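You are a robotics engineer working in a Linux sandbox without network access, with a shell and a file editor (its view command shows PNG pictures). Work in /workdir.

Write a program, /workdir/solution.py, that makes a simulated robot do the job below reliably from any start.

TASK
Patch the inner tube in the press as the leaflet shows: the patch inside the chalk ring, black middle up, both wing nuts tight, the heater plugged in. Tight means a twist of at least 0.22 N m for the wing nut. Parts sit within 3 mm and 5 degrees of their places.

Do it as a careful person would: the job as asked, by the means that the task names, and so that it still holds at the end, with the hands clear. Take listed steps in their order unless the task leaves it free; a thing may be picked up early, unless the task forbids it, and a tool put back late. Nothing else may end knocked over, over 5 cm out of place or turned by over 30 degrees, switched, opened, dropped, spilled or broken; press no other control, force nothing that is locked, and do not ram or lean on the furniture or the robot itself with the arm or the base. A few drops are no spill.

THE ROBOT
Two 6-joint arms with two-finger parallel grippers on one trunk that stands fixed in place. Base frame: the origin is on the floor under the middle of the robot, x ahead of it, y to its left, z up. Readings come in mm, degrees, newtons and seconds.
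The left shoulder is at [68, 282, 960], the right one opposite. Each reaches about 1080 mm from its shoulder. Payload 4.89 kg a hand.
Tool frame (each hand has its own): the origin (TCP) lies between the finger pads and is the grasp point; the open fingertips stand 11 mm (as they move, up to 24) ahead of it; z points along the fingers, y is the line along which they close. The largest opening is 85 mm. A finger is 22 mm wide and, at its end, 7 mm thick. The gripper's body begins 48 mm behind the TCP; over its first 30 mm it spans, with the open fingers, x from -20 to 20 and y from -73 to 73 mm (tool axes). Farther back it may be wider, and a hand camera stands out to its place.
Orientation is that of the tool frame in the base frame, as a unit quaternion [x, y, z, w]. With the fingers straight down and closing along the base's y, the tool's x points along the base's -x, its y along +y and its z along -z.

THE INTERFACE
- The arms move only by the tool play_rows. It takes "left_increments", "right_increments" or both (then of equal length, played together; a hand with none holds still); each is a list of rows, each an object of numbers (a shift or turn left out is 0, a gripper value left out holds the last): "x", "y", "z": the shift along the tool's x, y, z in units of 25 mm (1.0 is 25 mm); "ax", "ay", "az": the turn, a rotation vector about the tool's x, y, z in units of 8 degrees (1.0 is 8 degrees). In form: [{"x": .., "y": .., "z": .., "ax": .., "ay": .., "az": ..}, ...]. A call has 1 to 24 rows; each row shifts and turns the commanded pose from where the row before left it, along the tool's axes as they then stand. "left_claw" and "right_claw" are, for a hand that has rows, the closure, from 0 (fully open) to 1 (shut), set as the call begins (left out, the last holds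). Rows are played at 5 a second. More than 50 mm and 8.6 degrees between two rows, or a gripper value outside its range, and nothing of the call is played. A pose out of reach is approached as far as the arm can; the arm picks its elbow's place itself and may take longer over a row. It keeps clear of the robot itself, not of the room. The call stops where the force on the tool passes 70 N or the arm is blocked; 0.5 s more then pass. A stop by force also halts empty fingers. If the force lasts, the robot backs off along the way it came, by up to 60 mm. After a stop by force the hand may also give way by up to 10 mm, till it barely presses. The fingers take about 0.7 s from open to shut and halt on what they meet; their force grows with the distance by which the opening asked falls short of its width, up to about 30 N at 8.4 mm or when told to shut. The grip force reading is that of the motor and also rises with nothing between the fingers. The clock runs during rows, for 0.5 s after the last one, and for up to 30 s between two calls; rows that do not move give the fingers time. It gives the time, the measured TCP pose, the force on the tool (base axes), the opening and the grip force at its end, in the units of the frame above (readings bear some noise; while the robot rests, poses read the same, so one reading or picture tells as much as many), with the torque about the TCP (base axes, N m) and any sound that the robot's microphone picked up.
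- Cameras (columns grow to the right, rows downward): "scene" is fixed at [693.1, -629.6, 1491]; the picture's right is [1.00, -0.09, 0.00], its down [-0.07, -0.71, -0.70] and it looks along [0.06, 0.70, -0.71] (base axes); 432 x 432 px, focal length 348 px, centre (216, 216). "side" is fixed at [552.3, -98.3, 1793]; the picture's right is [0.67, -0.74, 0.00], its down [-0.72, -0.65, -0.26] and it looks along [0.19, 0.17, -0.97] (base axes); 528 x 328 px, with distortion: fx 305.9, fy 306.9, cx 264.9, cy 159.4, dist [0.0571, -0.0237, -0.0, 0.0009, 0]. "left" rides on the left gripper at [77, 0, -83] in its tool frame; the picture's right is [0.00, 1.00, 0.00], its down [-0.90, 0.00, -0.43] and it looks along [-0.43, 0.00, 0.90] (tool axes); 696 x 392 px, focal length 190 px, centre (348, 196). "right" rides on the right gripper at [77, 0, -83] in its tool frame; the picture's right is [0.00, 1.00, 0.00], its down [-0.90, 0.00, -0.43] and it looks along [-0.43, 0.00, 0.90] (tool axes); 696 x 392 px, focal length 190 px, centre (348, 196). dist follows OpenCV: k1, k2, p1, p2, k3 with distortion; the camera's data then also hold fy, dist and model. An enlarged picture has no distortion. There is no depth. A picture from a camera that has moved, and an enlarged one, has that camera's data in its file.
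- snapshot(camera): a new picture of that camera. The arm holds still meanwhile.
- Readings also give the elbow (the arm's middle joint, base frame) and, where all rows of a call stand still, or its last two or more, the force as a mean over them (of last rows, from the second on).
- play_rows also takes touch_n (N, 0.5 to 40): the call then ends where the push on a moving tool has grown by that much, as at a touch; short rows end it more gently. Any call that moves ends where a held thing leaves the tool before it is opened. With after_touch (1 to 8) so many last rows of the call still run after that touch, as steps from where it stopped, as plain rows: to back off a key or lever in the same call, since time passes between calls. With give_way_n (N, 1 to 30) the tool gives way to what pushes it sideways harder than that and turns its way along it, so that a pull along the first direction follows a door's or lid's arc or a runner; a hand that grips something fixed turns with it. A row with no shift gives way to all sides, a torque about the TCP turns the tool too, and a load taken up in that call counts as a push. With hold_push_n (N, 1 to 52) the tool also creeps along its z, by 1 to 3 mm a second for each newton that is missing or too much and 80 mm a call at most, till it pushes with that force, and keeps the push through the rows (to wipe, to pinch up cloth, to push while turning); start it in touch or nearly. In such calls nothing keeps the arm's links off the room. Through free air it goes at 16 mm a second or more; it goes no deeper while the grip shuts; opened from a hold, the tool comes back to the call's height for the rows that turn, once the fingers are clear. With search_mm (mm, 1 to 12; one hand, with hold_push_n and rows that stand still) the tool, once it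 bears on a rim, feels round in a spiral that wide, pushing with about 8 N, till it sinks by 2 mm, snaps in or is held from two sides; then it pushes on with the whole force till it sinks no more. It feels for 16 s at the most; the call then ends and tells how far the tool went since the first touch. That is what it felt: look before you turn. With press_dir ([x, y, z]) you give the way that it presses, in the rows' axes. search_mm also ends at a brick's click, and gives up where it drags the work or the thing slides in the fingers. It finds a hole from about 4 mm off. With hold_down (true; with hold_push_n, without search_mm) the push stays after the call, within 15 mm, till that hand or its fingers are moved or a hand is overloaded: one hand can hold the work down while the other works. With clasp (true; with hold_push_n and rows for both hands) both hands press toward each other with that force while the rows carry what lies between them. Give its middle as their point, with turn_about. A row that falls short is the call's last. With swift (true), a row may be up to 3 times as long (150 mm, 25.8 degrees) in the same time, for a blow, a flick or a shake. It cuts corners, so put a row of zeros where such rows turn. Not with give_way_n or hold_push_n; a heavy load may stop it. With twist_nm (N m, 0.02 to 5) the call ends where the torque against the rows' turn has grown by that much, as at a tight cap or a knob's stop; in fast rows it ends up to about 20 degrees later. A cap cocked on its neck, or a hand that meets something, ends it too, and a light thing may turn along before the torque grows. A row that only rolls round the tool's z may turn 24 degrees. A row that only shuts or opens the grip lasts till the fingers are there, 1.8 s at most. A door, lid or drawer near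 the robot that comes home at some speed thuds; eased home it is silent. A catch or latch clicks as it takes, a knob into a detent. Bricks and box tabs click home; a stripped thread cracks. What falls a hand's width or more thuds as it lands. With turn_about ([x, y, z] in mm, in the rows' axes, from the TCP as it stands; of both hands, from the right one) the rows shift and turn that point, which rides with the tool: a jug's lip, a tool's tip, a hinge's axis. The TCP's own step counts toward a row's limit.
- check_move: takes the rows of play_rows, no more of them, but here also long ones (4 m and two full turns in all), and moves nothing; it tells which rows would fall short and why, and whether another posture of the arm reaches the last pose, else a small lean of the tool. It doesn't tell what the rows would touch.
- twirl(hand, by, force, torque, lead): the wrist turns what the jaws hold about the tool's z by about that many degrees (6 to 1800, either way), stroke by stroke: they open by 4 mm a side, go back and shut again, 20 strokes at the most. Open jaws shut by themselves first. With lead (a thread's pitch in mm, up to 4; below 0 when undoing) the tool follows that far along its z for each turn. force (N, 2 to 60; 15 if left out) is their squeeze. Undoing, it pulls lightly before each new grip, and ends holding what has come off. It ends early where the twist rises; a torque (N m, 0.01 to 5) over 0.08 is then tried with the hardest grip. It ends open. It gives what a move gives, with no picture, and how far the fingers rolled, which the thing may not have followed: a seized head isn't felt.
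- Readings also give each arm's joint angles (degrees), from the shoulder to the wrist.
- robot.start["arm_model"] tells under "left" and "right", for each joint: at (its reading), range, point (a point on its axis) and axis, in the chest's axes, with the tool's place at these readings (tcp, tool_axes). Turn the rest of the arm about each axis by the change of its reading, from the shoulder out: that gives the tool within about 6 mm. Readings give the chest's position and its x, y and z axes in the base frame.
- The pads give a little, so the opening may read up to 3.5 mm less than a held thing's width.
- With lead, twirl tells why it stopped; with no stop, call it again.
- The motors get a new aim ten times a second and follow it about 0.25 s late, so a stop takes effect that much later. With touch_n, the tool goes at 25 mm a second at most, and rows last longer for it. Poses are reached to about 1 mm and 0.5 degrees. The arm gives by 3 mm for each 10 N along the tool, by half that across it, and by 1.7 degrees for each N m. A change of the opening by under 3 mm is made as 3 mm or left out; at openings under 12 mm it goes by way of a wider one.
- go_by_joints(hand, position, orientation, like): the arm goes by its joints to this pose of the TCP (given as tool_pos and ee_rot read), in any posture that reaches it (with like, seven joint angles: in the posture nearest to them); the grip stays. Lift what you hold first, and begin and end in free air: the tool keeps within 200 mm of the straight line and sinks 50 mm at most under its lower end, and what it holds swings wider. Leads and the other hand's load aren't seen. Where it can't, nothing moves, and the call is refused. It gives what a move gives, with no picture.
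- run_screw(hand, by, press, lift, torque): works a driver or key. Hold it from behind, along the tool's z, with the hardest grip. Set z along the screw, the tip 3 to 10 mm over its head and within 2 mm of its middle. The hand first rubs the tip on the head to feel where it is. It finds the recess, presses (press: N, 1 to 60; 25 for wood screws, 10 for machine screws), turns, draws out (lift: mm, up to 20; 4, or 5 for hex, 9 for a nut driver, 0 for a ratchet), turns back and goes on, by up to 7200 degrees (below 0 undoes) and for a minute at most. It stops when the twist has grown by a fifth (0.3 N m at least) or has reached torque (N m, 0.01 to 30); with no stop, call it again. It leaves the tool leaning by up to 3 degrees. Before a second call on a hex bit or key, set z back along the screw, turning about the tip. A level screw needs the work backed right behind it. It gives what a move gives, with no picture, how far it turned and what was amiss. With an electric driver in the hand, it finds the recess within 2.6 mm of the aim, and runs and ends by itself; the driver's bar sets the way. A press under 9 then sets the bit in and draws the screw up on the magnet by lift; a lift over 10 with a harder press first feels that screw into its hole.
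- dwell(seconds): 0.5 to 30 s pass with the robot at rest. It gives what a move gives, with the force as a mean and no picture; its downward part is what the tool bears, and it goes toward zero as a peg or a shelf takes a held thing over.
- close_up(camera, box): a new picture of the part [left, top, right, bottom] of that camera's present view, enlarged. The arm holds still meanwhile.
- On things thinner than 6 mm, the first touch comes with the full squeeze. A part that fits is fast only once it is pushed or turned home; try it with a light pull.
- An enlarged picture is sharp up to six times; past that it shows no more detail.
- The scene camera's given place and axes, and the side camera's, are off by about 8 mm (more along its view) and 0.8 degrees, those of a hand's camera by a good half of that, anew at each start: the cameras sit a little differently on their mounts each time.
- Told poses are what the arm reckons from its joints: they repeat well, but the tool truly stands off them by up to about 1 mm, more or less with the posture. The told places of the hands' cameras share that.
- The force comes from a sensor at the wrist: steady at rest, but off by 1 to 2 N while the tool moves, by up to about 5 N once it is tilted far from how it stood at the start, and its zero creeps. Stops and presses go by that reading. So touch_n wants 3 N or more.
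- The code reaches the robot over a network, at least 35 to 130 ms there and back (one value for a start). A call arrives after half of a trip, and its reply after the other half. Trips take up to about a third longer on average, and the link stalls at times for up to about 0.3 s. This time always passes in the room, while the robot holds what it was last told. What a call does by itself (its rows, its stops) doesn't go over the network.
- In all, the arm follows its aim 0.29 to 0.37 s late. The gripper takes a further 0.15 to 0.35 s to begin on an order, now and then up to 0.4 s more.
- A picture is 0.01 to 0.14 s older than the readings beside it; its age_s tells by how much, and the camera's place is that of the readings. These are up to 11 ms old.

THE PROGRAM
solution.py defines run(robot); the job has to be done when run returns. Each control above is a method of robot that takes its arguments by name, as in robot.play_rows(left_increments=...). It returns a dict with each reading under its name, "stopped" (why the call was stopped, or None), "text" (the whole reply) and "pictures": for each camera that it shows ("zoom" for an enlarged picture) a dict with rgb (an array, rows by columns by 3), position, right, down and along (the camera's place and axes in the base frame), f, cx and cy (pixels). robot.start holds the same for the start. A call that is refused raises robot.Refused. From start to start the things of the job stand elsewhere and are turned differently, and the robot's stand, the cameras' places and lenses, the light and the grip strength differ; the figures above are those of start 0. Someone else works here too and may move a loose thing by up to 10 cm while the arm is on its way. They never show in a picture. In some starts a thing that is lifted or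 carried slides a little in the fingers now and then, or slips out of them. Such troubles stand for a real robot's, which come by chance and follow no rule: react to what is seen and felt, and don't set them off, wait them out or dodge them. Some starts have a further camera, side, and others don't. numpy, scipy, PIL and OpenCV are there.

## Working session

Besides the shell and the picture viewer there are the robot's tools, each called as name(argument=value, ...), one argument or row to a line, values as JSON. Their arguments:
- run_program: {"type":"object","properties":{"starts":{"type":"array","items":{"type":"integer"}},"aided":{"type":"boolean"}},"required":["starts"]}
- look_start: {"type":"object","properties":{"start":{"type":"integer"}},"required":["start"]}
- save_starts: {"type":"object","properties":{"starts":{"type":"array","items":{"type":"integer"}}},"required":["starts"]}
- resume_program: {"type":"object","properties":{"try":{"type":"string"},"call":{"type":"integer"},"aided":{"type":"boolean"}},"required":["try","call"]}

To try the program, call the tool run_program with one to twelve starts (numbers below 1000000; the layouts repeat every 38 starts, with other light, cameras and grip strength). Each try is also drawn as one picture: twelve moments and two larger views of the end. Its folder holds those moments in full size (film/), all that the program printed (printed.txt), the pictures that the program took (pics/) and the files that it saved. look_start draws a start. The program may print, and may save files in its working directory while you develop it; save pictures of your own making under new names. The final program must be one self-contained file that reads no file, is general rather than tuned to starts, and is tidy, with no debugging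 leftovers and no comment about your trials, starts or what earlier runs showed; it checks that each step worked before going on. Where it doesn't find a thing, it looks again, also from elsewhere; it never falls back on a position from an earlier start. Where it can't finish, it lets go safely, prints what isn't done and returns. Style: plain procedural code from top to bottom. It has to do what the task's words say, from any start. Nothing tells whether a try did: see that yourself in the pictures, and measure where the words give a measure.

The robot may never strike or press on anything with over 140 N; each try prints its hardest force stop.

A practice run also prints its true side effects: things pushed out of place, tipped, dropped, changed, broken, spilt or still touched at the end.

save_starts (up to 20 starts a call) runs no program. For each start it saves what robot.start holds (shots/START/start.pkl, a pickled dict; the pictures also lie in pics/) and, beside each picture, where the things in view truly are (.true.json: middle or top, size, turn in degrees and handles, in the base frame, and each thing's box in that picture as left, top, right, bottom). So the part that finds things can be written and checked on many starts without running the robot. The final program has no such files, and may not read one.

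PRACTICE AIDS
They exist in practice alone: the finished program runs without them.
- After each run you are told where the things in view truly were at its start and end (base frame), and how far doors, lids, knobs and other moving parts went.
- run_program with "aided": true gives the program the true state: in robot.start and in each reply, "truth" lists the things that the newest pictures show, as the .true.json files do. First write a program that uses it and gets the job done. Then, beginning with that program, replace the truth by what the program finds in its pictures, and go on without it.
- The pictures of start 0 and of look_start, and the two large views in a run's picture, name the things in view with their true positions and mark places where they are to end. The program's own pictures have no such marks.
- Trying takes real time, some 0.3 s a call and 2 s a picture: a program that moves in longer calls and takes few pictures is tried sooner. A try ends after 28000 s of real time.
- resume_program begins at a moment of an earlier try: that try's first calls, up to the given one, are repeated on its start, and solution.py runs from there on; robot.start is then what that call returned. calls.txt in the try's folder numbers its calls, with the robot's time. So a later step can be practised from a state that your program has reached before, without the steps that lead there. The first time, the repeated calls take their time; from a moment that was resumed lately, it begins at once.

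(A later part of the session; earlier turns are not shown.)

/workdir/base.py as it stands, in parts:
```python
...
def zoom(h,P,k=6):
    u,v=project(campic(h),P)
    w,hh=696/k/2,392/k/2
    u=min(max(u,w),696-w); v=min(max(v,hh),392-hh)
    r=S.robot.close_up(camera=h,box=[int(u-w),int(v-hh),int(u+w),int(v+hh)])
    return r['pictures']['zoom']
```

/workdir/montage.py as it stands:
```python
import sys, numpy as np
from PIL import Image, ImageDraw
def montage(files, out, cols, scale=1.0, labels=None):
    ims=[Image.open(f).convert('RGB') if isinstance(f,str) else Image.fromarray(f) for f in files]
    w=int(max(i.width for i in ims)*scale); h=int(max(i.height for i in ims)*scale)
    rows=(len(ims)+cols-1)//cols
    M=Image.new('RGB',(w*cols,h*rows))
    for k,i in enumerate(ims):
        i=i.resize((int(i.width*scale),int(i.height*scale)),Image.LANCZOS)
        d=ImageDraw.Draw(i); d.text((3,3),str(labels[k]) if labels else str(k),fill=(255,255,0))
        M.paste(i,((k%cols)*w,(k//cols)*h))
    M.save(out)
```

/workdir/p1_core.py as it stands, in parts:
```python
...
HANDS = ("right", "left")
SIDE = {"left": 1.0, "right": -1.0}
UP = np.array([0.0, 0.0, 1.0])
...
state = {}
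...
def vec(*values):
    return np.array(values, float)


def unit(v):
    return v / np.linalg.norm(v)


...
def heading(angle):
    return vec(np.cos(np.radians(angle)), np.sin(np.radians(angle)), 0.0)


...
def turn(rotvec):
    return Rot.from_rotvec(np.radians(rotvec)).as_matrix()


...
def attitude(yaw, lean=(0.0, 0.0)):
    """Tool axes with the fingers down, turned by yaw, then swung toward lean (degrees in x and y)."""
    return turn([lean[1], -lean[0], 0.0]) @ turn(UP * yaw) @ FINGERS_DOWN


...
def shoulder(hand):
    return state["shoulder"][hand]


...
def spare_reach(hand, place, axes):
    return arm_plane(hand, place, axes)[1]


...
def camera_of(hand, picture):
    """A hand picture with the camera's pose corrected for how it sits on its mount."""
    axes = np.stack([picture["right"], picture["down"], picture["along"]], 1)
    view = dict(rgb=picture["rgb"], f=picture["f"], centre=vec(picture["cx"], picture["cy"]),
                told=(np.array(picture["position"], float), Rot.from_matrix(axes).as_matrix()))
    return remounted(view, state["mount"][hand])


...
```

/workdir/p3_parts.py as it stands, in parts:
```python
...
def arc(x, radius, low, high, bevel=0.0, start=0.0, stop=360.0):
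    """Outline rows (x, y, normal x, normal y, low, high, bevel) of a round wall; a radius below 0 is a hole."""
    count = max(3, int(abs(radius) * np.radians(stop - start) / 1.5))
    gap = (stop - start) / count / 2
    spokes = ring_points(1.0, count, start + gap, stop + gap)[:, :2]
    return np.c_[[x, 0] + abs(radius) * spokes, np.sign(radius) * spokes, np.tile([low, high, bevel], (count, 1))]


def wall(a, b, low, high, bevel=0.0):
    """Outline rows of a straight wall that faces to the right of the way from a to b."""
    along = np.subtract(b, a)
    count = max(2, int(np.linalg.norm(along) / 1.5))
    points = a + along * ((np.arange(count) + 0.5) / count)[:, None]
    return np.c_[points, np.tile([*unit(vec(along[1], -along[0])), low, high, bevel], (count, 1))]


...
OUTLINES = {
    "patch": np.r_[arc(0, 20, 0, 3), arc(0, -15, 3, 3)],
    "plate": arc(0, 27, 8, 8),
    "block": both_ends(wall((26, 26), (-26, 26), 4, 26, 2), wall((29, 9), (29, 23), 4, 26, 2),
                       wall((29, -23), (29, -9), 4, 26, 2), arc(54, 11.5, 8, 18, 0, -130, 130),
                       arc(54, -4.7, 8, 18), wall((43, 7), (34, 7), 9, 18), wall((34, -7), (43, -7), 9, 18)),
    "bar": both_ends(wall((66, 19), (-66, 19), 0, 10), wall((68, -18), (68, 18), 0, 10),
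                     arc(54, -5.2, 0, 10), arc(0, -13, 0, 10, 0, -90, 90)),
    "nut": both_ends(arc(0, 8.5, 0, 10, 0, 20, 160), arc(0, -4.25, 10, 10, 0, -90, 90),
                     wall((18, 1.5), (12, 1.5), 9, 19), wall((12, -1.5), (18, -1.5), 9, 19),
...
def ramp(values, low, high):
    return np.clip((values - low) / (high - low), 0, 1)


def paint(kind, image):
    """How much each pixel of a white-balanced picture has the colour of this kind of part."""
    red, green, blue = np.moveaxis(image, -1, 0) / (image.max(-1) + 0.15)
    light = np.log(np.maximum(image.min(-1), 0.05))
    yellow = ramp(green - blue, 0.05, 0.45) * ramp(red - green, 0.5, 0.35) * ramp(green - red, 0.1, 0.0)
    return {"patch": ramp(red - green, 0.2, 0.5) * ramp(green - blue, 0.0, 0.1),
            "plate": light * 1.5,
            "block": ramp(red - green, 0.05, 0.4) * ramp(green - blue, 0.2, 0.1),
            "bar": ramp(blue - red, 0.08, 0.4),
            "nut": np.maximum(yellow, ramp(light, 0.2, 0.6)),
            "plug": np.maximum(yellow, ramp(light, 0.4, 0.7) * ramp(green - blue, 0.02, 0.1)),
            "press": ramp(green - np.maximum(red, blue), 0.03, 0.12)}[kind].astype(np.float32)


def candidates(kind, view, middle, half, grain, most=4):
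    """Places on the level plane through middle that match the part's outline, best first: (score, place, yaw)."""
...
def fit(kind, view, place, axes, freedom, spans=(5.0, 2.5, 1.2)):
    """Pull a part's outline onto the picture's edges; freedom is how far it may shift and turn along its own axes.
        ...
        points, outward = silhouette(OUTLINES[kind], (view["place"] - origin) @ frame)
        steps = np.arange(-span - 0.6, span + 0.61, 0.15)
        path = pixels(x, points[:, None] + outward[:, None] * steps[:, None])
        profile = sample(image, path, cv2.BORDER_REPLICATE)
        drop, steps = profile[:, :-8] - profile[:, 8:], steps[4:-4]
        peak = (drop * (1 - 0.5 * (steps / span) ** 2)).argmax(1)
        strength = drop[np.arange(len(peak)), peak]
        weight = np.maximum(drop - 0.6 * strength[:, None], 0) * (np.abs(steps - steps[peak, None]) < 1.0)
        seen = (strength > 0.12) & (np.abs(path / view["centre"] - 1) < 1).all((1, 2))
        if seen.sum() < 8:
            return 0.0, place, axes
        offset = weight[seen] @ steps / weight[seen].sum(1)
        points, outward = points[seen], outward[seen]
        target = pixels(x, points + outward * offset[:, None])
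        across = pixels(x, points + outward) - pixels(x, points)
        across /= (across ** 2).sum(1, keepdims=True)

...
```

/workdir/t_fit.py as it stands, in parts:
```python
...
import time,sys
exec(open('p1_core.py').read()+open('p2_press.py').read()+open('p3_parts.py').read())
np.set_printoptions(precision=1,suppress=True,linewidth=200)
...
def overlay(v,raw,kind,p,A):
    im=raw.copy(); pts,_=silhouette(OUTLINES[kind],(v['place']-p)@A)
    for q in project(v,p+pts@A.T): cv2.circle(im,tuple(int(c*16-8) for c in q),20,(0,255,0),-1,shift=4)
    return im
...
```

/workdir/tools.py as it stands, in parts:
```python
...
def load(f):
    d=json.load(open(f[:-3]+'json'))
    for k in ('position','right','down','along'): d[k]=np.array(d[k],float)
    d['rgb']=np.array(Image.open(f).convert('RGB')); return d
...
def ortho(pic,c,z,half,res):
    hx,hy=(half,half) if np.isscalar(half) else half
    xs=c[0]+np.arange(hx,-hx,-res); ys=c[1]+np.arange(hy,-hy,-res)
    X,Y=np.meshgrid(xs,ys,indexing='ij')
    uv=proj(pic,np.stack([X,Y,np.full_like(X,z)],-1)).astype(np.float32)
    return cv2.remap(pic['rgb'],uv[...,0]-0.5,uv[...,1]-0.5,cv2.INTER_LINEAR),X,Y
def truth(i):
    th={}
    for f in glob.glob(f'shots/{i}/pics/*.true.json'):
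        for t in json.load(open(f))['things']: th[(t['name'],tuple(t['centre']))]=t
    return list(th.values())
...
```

View /workdir/m1.png

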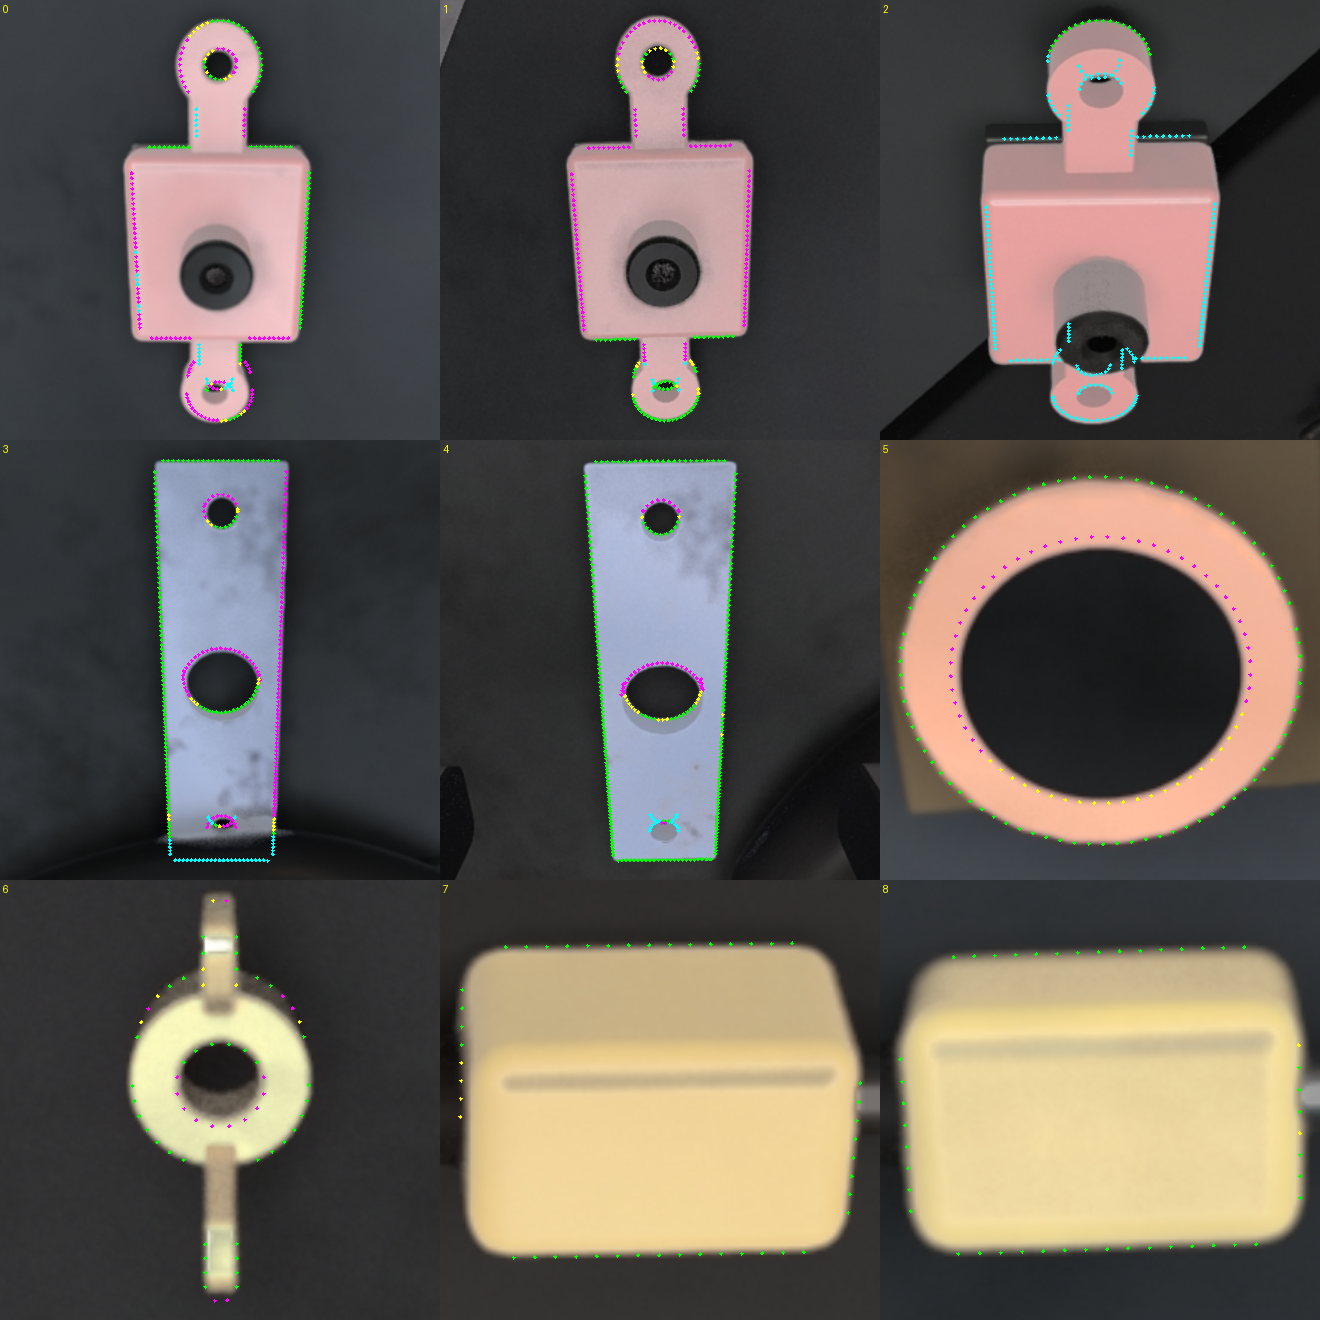

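```bash
cd /workdir && python3 - <<'EOF'
s=open('p3_parts.py').read()
s=s.replace("arc(0, -15, 3, 3)","arc(0, -14.5, 3.4, 3.4)")
s=s.replace("""wall((26, 26), (-26, 26), 4, 26, 2), wall((29, 9), (29, 23), 4, 26, 2),
                       wall((29, -23), (29, -9), 4, 26, 2)""","""wall((27, 27), (-27, 27), 4, 26, 2), wall((30, 10), (30, 24), 4, 26, 2),
                       wall((30, -24), (30, -10), 4, 26, 2)""")
s=s.replace("wall((43, 7), (34, 7), 9, 18), wall((34, -7), (43, -7), 9, 18)","wall((43, 8), (36, 8), 8, 18), wall((36, -8), (43, -8), 8, 18)")
s=s.replace("arc(0, -4.25, 10, 10, 0, -90, 90)","arc(0, -4.25, 0, 10, 0, -90, 90)")
s=s.replace("    red, green, blue = np.moveaxis(image, -1, 0) / (image.max(-1) + 0.15)\n",
"    red, green, blue = np.moveaxis(image, -1, 0) / (cv2.dilate(image.max(-1), np.ones((3, 3))) + 0.1)\n")
s=s.replace('ramp(red - green, 0.05, 0.4)','ramp(red - green, 0.05, 0.6)').replace('ramp(blue - red, 0.08, 0.4)','ramp(blue - red, 0.06, 0.6)').replace('ramp(green - blue, 0.05, 0.45)','ramp(green - blue, 0.04, 0.6)').replace('ramp(red - green, 0.2, 0.5)','ramp(red - green, 0.2, 0.6)')
open('p3_parts.py','w').write(s)
EOF
python3 t_fit2.py
cat > t_held.py <<'EOF'
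from t_fit import *
state['mount']={'right':vec(-0.08,4.07,-3.79,0.31,0.01,0.07)}
w=None
def V(f):
    global w
    p=load(f); v=camera_of('right',p)
    if w is None: w=np.median(load('runs/016_start28/pics/254_zoom.png')['rgb'][:100,250:450].reshape(-1,3),0)
    return dict(v,rgb=(p['rgb']/w).astype(np.float32)),p['rgb']
z=lambda r,k: sorted(glob.glob(f'runs/{r}_start28/pics/*zoom.png'))[k]
ims=[]
# plug frame: x = pin direction, z = toward the camera side, origin on the bottom face
for f,c,tilt in ((z('016',-1),(689,35,865),1),(z('016',-2),(690,35,919),1),(z('020',-2),(690,34,864),10),(z('020',-1),(691,34,859),10),(z('019',-2),(693,35,858),10),(z('021',-3),(691,34,866),0),(z('021',-2),(691,35,857),0),(z('021',-1),(691,35,848),1),(z('017',-2),(694,35,859),22),(z('018',-1),(682,33,851),15)):
    v,raw=V(f); A0=np.array([[0,0,-1],[0,-1,0],[-1,0,0.]]).T
    best=(0,)
    for pv in (0,12,-12):
        A=A0@turn((0,pv,0)); p0=vec(*c)+vec(2,0,1+2)-A[:,2]*9
        r=fit('plug',v,p0,A,vec(8,1,8,1,20,1.5))
        if r[0]>best[0]: best=r
    q,p,A=best; mid=p+A[:,2]*9+A[:,0]*1
    true_tip=vec(*c)+25*vec(-np.sin(np.radians(tilt)),0,-np.cos(np.radians(tilt)))
    print(f[5:8],'zoom %.1f q %.2f'%(v['f']/189.5,q),mid-c,'tilt %.1f vs %d'%(np.degrees(np.arcsin(-A[0,0])),tilt),'tip err',mid+25*A[:,0]-true_tip)
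    ims.append(np.ascontiguousarray(overlay(v,raw,'plug',p,A)[:,200:500]))
montage(ims,'m2.png',5,0.9)
EOF
python3 t_held.py
```

```text
54 block 0.8608695652173913 [-0.7  0.4 -0. ]
46 block 0.8739130434782608 [ 0.   0.3 -0. ]
52 block 0.08695652173913043 [ 0.   0.1 -0. ]
54 bar 0.6875 [ 0.1 -0.7  0. ]
48 bar 0.85625 [-0.1  0.4 -0. ]
54 patch 1.0 [-0.2 -0.1 -0. ]
48 nut 0.9032258064516129 [-0.2 -0.1 -0. ]
59 plug 0.9130434782608695 [ 1.4  0.7 -0. ]
54 plug 1.0 [-0.1 -1.3 -0. ]
016 zoom 3.0 q 0.43 [ 4.4 -0.3 -0.9] tilt -16.5 vs 1 tip err [11.9 -0.3  0.2]
016 zoom 2.0 q 0.96 [ 6.9  0.5 -2.2] tilt -0.2 vs 1 tip err [ 7.4  0.6 -2.2]Traceback (most recent call last):
  File "/workdir/t_held.py", line 19, in <module>
    q,p,A=best; mid=p+A[:,2]*9+A[:,0]*1
    ^^^^^
ValueError: not enough values to unpack (expected 3, got 1)
```

```bash
cd /workdir && sed -i 's/best=(0,)/best=(-1,)/' t_held.py && python3 t_held.py && python3 - <<'EOF'
import pickle,numpy as np
d=pickle.load(open('runs/022_start52/data.pkl','rb')); n,v,now,t=d['parts'][2]; print(now,t[0],v['place'],v['f'])
EOF
```

```text
016 zoom 3.0 q 0.43 [ 4.4 -0.3 -0.9] tilt -16.5 vs 1 tip err [11.9 -0.3  0.2]
016 zoom 2.0 q 0.96 [ 6.9  0.5 -2.2] tilt -0.2 vs 1 tip err [ 7.4  0.6 -2.2]
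020 zoom 4.0 q 0.00 [2. 0. 2.] tilt -0.0 vs 10 tip err [6.3 0.  1.6]
020 zoom 4.0 q 0.00 [2. 0. 2.] tilt -0.0 vs 10 tip err [6.3 0.  1.6]
019 zoom 4.0 q 0.00 [2. 0. 2.] tilt -0.0 vs 10 tip err [6.3 0.  1.6]
021 zoom 4.0 q 0.00 [2. 0. 2.] tilt -0.0 vs 0 tip err [2. 0. 2.]
021 zoom 4.0 q 0.00 [2. 0. 2.] tilt -0.0 vs 0 tip err [2. 0. 2.]
021 zoom 4.0 q 0.00 [2. 0. 2.] tilt -0.0 vs 1 tip err [2.4 0.  2. ]
017 zoom 3.0 q 0.00 [2. 0. 2.] tilt -0.0 vs 22 tip err [11.4  0.   0.2]
018 zoom 3.0 q 0.35 [1.8 0.5 1.6] tilt -1.0 vs 15 tip err [8.7 0.5 0.8]
[{'name': 'heater block', 'centre': [819.0, 330.0, 762.0], 'size': [54.0, 131.0, 44.0], 'yaw': 128.0, 'tilt': 0, 'foot_top_z': [740.0, 784.0]}] [733.8 246.4 879.8] [666.15709814 193.28928641 941.40035222] 840.2
```

View /workdir/m2.png

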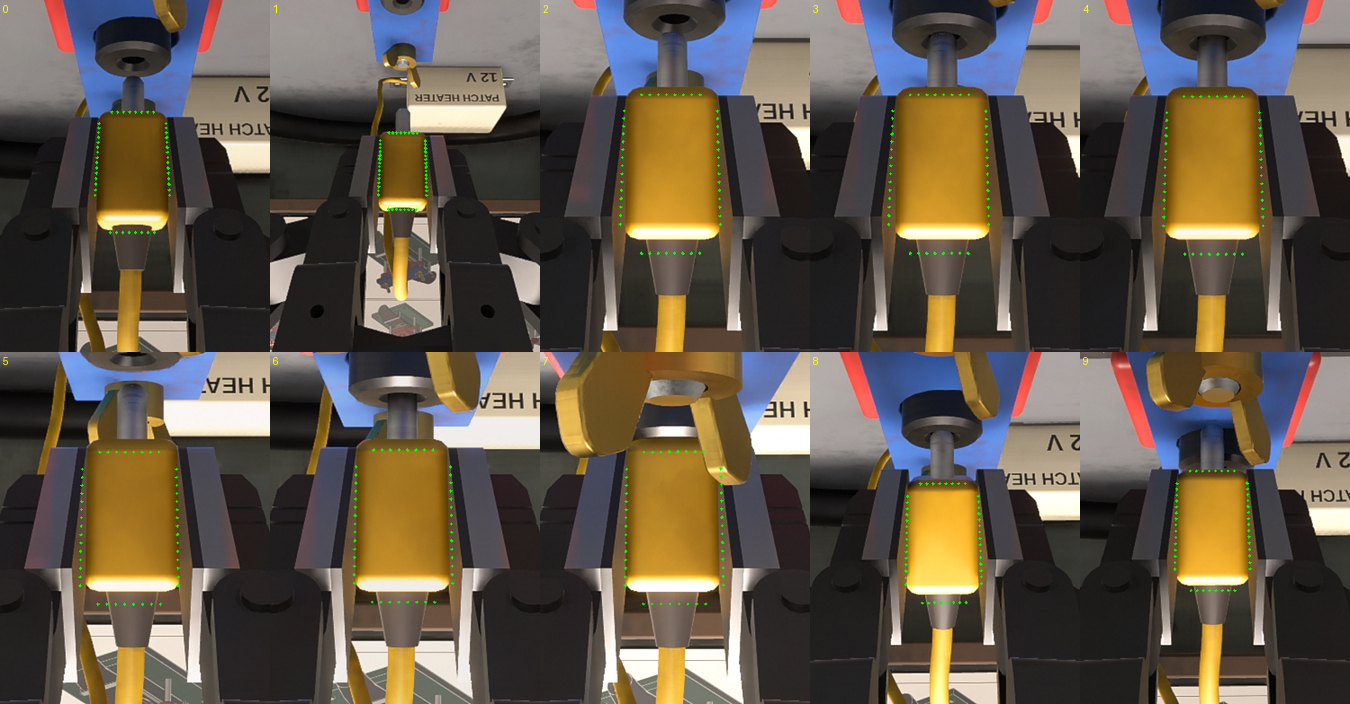

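```bash
cd /workdir && sed -i 's|(np.abs(path / view\["centre"\] - 1) < 1).all((1, 2))|((path > 0) \& (path < image.shape[::-1])).all((1, 2))|' p3_parts.py && python3 t_fit2.py && python3 t_held.py
```

```text
54 block 0.8608695652173913 [-0.7  0.4 -0. ]
46 block 0.8739130434782608 [ 0.   0.3 -0. ]
52 block 0.7695652173913043 [ 0.1 -0.  -0. ]
54 bar 0.6875 [ 0.1 -0.7  0. ]
48 bar 0.85625 [-0.1  0.4 -0. ]
54 patch 1.0 [-0.2 -0.1 -0. ]
48 nut 0.9032258064516129 [-0.2 -0.1 -0. ]
59 plug 0.9130434782608695 [ 1.4  0.7 -0. ]
54 plug 1.0 [-0.1 -1.3 -0. ]
016 zoom 3.0 q 0.96 [ 7.4 -0.2 -2.2] tilt 0.0 vs 1 tip err [ 7.8 -0.3 -2.2]
016 zoom 2.0 q 0.93 [ 6.8  0.5 -2.1] tilt -0.3 vs 1 tip err [ 7.4  0.6 -2.1]
020 zoom 4.0 q 0.87 [ 5.9  0.3 -0.8] tilt -3.0 vs 10 tip err [11.5  0.3 -1.2]
020 zoom 4.0 q 0.89 [ 5.6  0.5 -0.7] tilt -2.7 vs 10 tip err [11.1  0.6 -1. ]
019 zoom 4.0 q 0.91 [ 5.2 -0.2 -0.9] tilt -1.4 vs 10 tip err [10.1 -0.2 -1.3]
021 zoom 4.0 q 0.96 [ 7.7  0.5 -1.4] tilt -2.4 vs 0 tip err [ 8.8  0.5 -1.4]
021 zoom 4.0 q 0.98 [ 7.2 -0.2 -2.7] tilt 8.8 vs 0 tip err [ 3.4 -0.2 -2.4]
021 zoom 4.0 q 0.89 [ 7.7 -0.3 -1.2] tilt -6.9 vs 1 tip err [11.2 -0.4 -1. ]
017 zoom 3.0 q 0.96 [ 7.2 -0.2 -0.1] tilt -3.7 vs 22 tip err [18.1 -0.1 -1.8]
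018 zoom 3.0 q 1.00 [ 7.8  0.4 -0.5] tilt -0.5 vs 15 tip err [14.5  0.3 -1.3]
```

```bash
cd /workdir
cat > t_lay.py <<'EOF'
from tools import *
exec(open('p1_core.py').read()+open('p2_press.py').read()+open('p3_parts.py').read())
state['shoulder']={h:vec(60,420*SIDE[h],960) for h in HANDS}
def need(h,p):
    out=unit((p-shoulder(h))[:2])
    for l in range(30):
        if spare_reach(h,p,attitude(0,l*out))>2: return l
    return 99
rings={}
for i in range(38):
    T=truth(i); g=lambda n:[t for t in T if n in t['name']]
    if g('blue lead'): ring=np.array(g('blue lead')[0]['centre'][:2])+(111,-526)
    else:
        p=load(f'shots/{i}/pics/000_scene.png'); im,X,Y=ortho(p,(780,-60),755,(220,300),4); im=im.astype(np.float32)
        m=cv2.GaussianBlur(paint('press',im/np.median(im.reshape(-1,3),0)),(0,0),16); k=np.unravel_index(m.argmax(),m.shape)
        ring=np.array([round((X[k]-690)/50)*50+690,round((Y[k]-35)/50)*50+35])
    rings[i]=ring
    f=lambda p:'%d/%d'%(need('right',p),need('left',p))
    s=f"{i:2d} {ring[0]:.0f},{ring[1]:.0f}{' ' if g('blue lead') else '?'} ring {f(vec(*ring,875))} far {f(vec(ring[0]+54,ring[1],868))} |"
    for n in ('rubber patch','mould plate','heater block','clamp bar','wing nut'):
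        for t in g(n):
            p=vec(*t['centre'][:2],785)
            if need('right',p)>0: s+=f" {n.split()[1]} {f(p)}"
    t=g('heater plug')[0]; e=heading(t['yaw']); p=vec(*t['centre'])-13*e+UP*40
    s+=' plug spare %.0f'%spare_reach('right',p,attitude(t['yaw']-180,55*e[:2]))
    print(s)
EOF
python3 t_lay.py
```

```text
 0 790,-15  ring 0/0 far 0/0 | block 12/0 plug spare 40
 1 740,-65  ring 0/0 far 0/0 | block 9/0 plug spare 105
 2 790,-165  ring 0/6 far 0/16 | plug spare 22
 3 840,-115  ring 0/9 far 0/19 | plate 2/0 block 10/0 plug spare 70
 4 640,35? ring 0/0 far 0/0 | plate 7/0 block 28/0 plug spare 222
 5 740,-165  ring 0/0 far 0/7 | plug spare 71
 6 840,-65  ring 0/2 far 0/13 | block 17/0 plug spare 15
 7 790,-65? ring 0/0 far 0/3 | block 11/0 plug spare 50
 8 840,-65? ring 0/2 far 0/13 | plug spare 27
 9 740,-65  ring 0/0 far 0/0 | plug spare 126
10 840,35  ring 0/0 far 9/2 | plate 3/0 block 24/0 plug spare 17
11 790,-165  ring 0/6 far 0/16 | plug spare 51
12 740,-115  ring 0/0 far 0/0 | plug spare 126
13 840,-65  ring 0/2 far 0/13 | block 14/0 plug spare 37
14 840,-65  ring 0/2 far 0/13 | plate 20/0 block 99/0 plug spare 50
15 790,-165? ring 0/6 far 0/16 | plug spare 82
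16 740,-115? ring 0/0 far 0/0 | plug spare 136
17 840,-15? ring 0/0 far 4/7 | plate 2/0 block 99/0 plug spare 49
18 990,-165? ring 13/99 far 26/99 | plate 16/0 block 10/0 plug spare -16
19 790,-165  ring 0/6 far 0/16 | plug spare 58
20 740,-65  ring 0/0 far 0/0 | plug spare 140
21 840,35  ring 0/0 far 9/2 | plate 11/0 block 25/0 plug spare -8
22 740,-115? ring 0/0 far 0/0 | plug spare 189
23 790,-15  ring 0/0 far 0/0 | block 4/0 plug spare 64
24 740,35  ring 0/0 far 0/0 | block 22/0 plug spare 92
25 740,35  ring 0/0 far 0/0 | plate 2/0 block 99/0 plug spare 108
26 790,-165  ring 0/6 far 0/16 | block 11/0 plug spare 97
27 740,-65  ring 0/0 far 0/0 | block 3/0 plug spare 96
28 690,35  ring 0/0 far 0/0 | plug spare 160
29 840,-65  ring 0/2 far 0/13 | plate 3/0 block 29/0 plug spare 35
30 840,-65  ring 0/2 far 0/13 | plug spare 15
31 790,-15? ring 0/0 far 0/0 | plug spare 85
32 790,-65? ring 0/0 far 0/3 | block 5/0 plug spare 83
33 840,-15  ring 0/0 far 4/7 | plate 2/0 block 99/0 plug spare 56
34 740,-65  ring 0/0 far 0/0 | plug spare 95
35 740,-115  ring 0/0 far 0/0 | plug spare 131
36 840,-15  ring 0/0 far 4/7 | plate 4/0 block 25/0 plug spare 17
37 790,-165? ring 0/6 far 0/16 | plug spare 38
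```

```bash
cd /workdir && ls
```

```text
ba0.py
base.py
dev.py
exp.py
m1.png
m2.png
m3.png
montage.py
p1_core.py
p2_press.py
p3_parts.py
pics
runs
shots
solution.py
start0
t_cal.py
t_cal2.py
t_cal3.py
t_dim.py
t_fit.py
t_fit2.py
t_held.py
t_lay.py
tools.py
```

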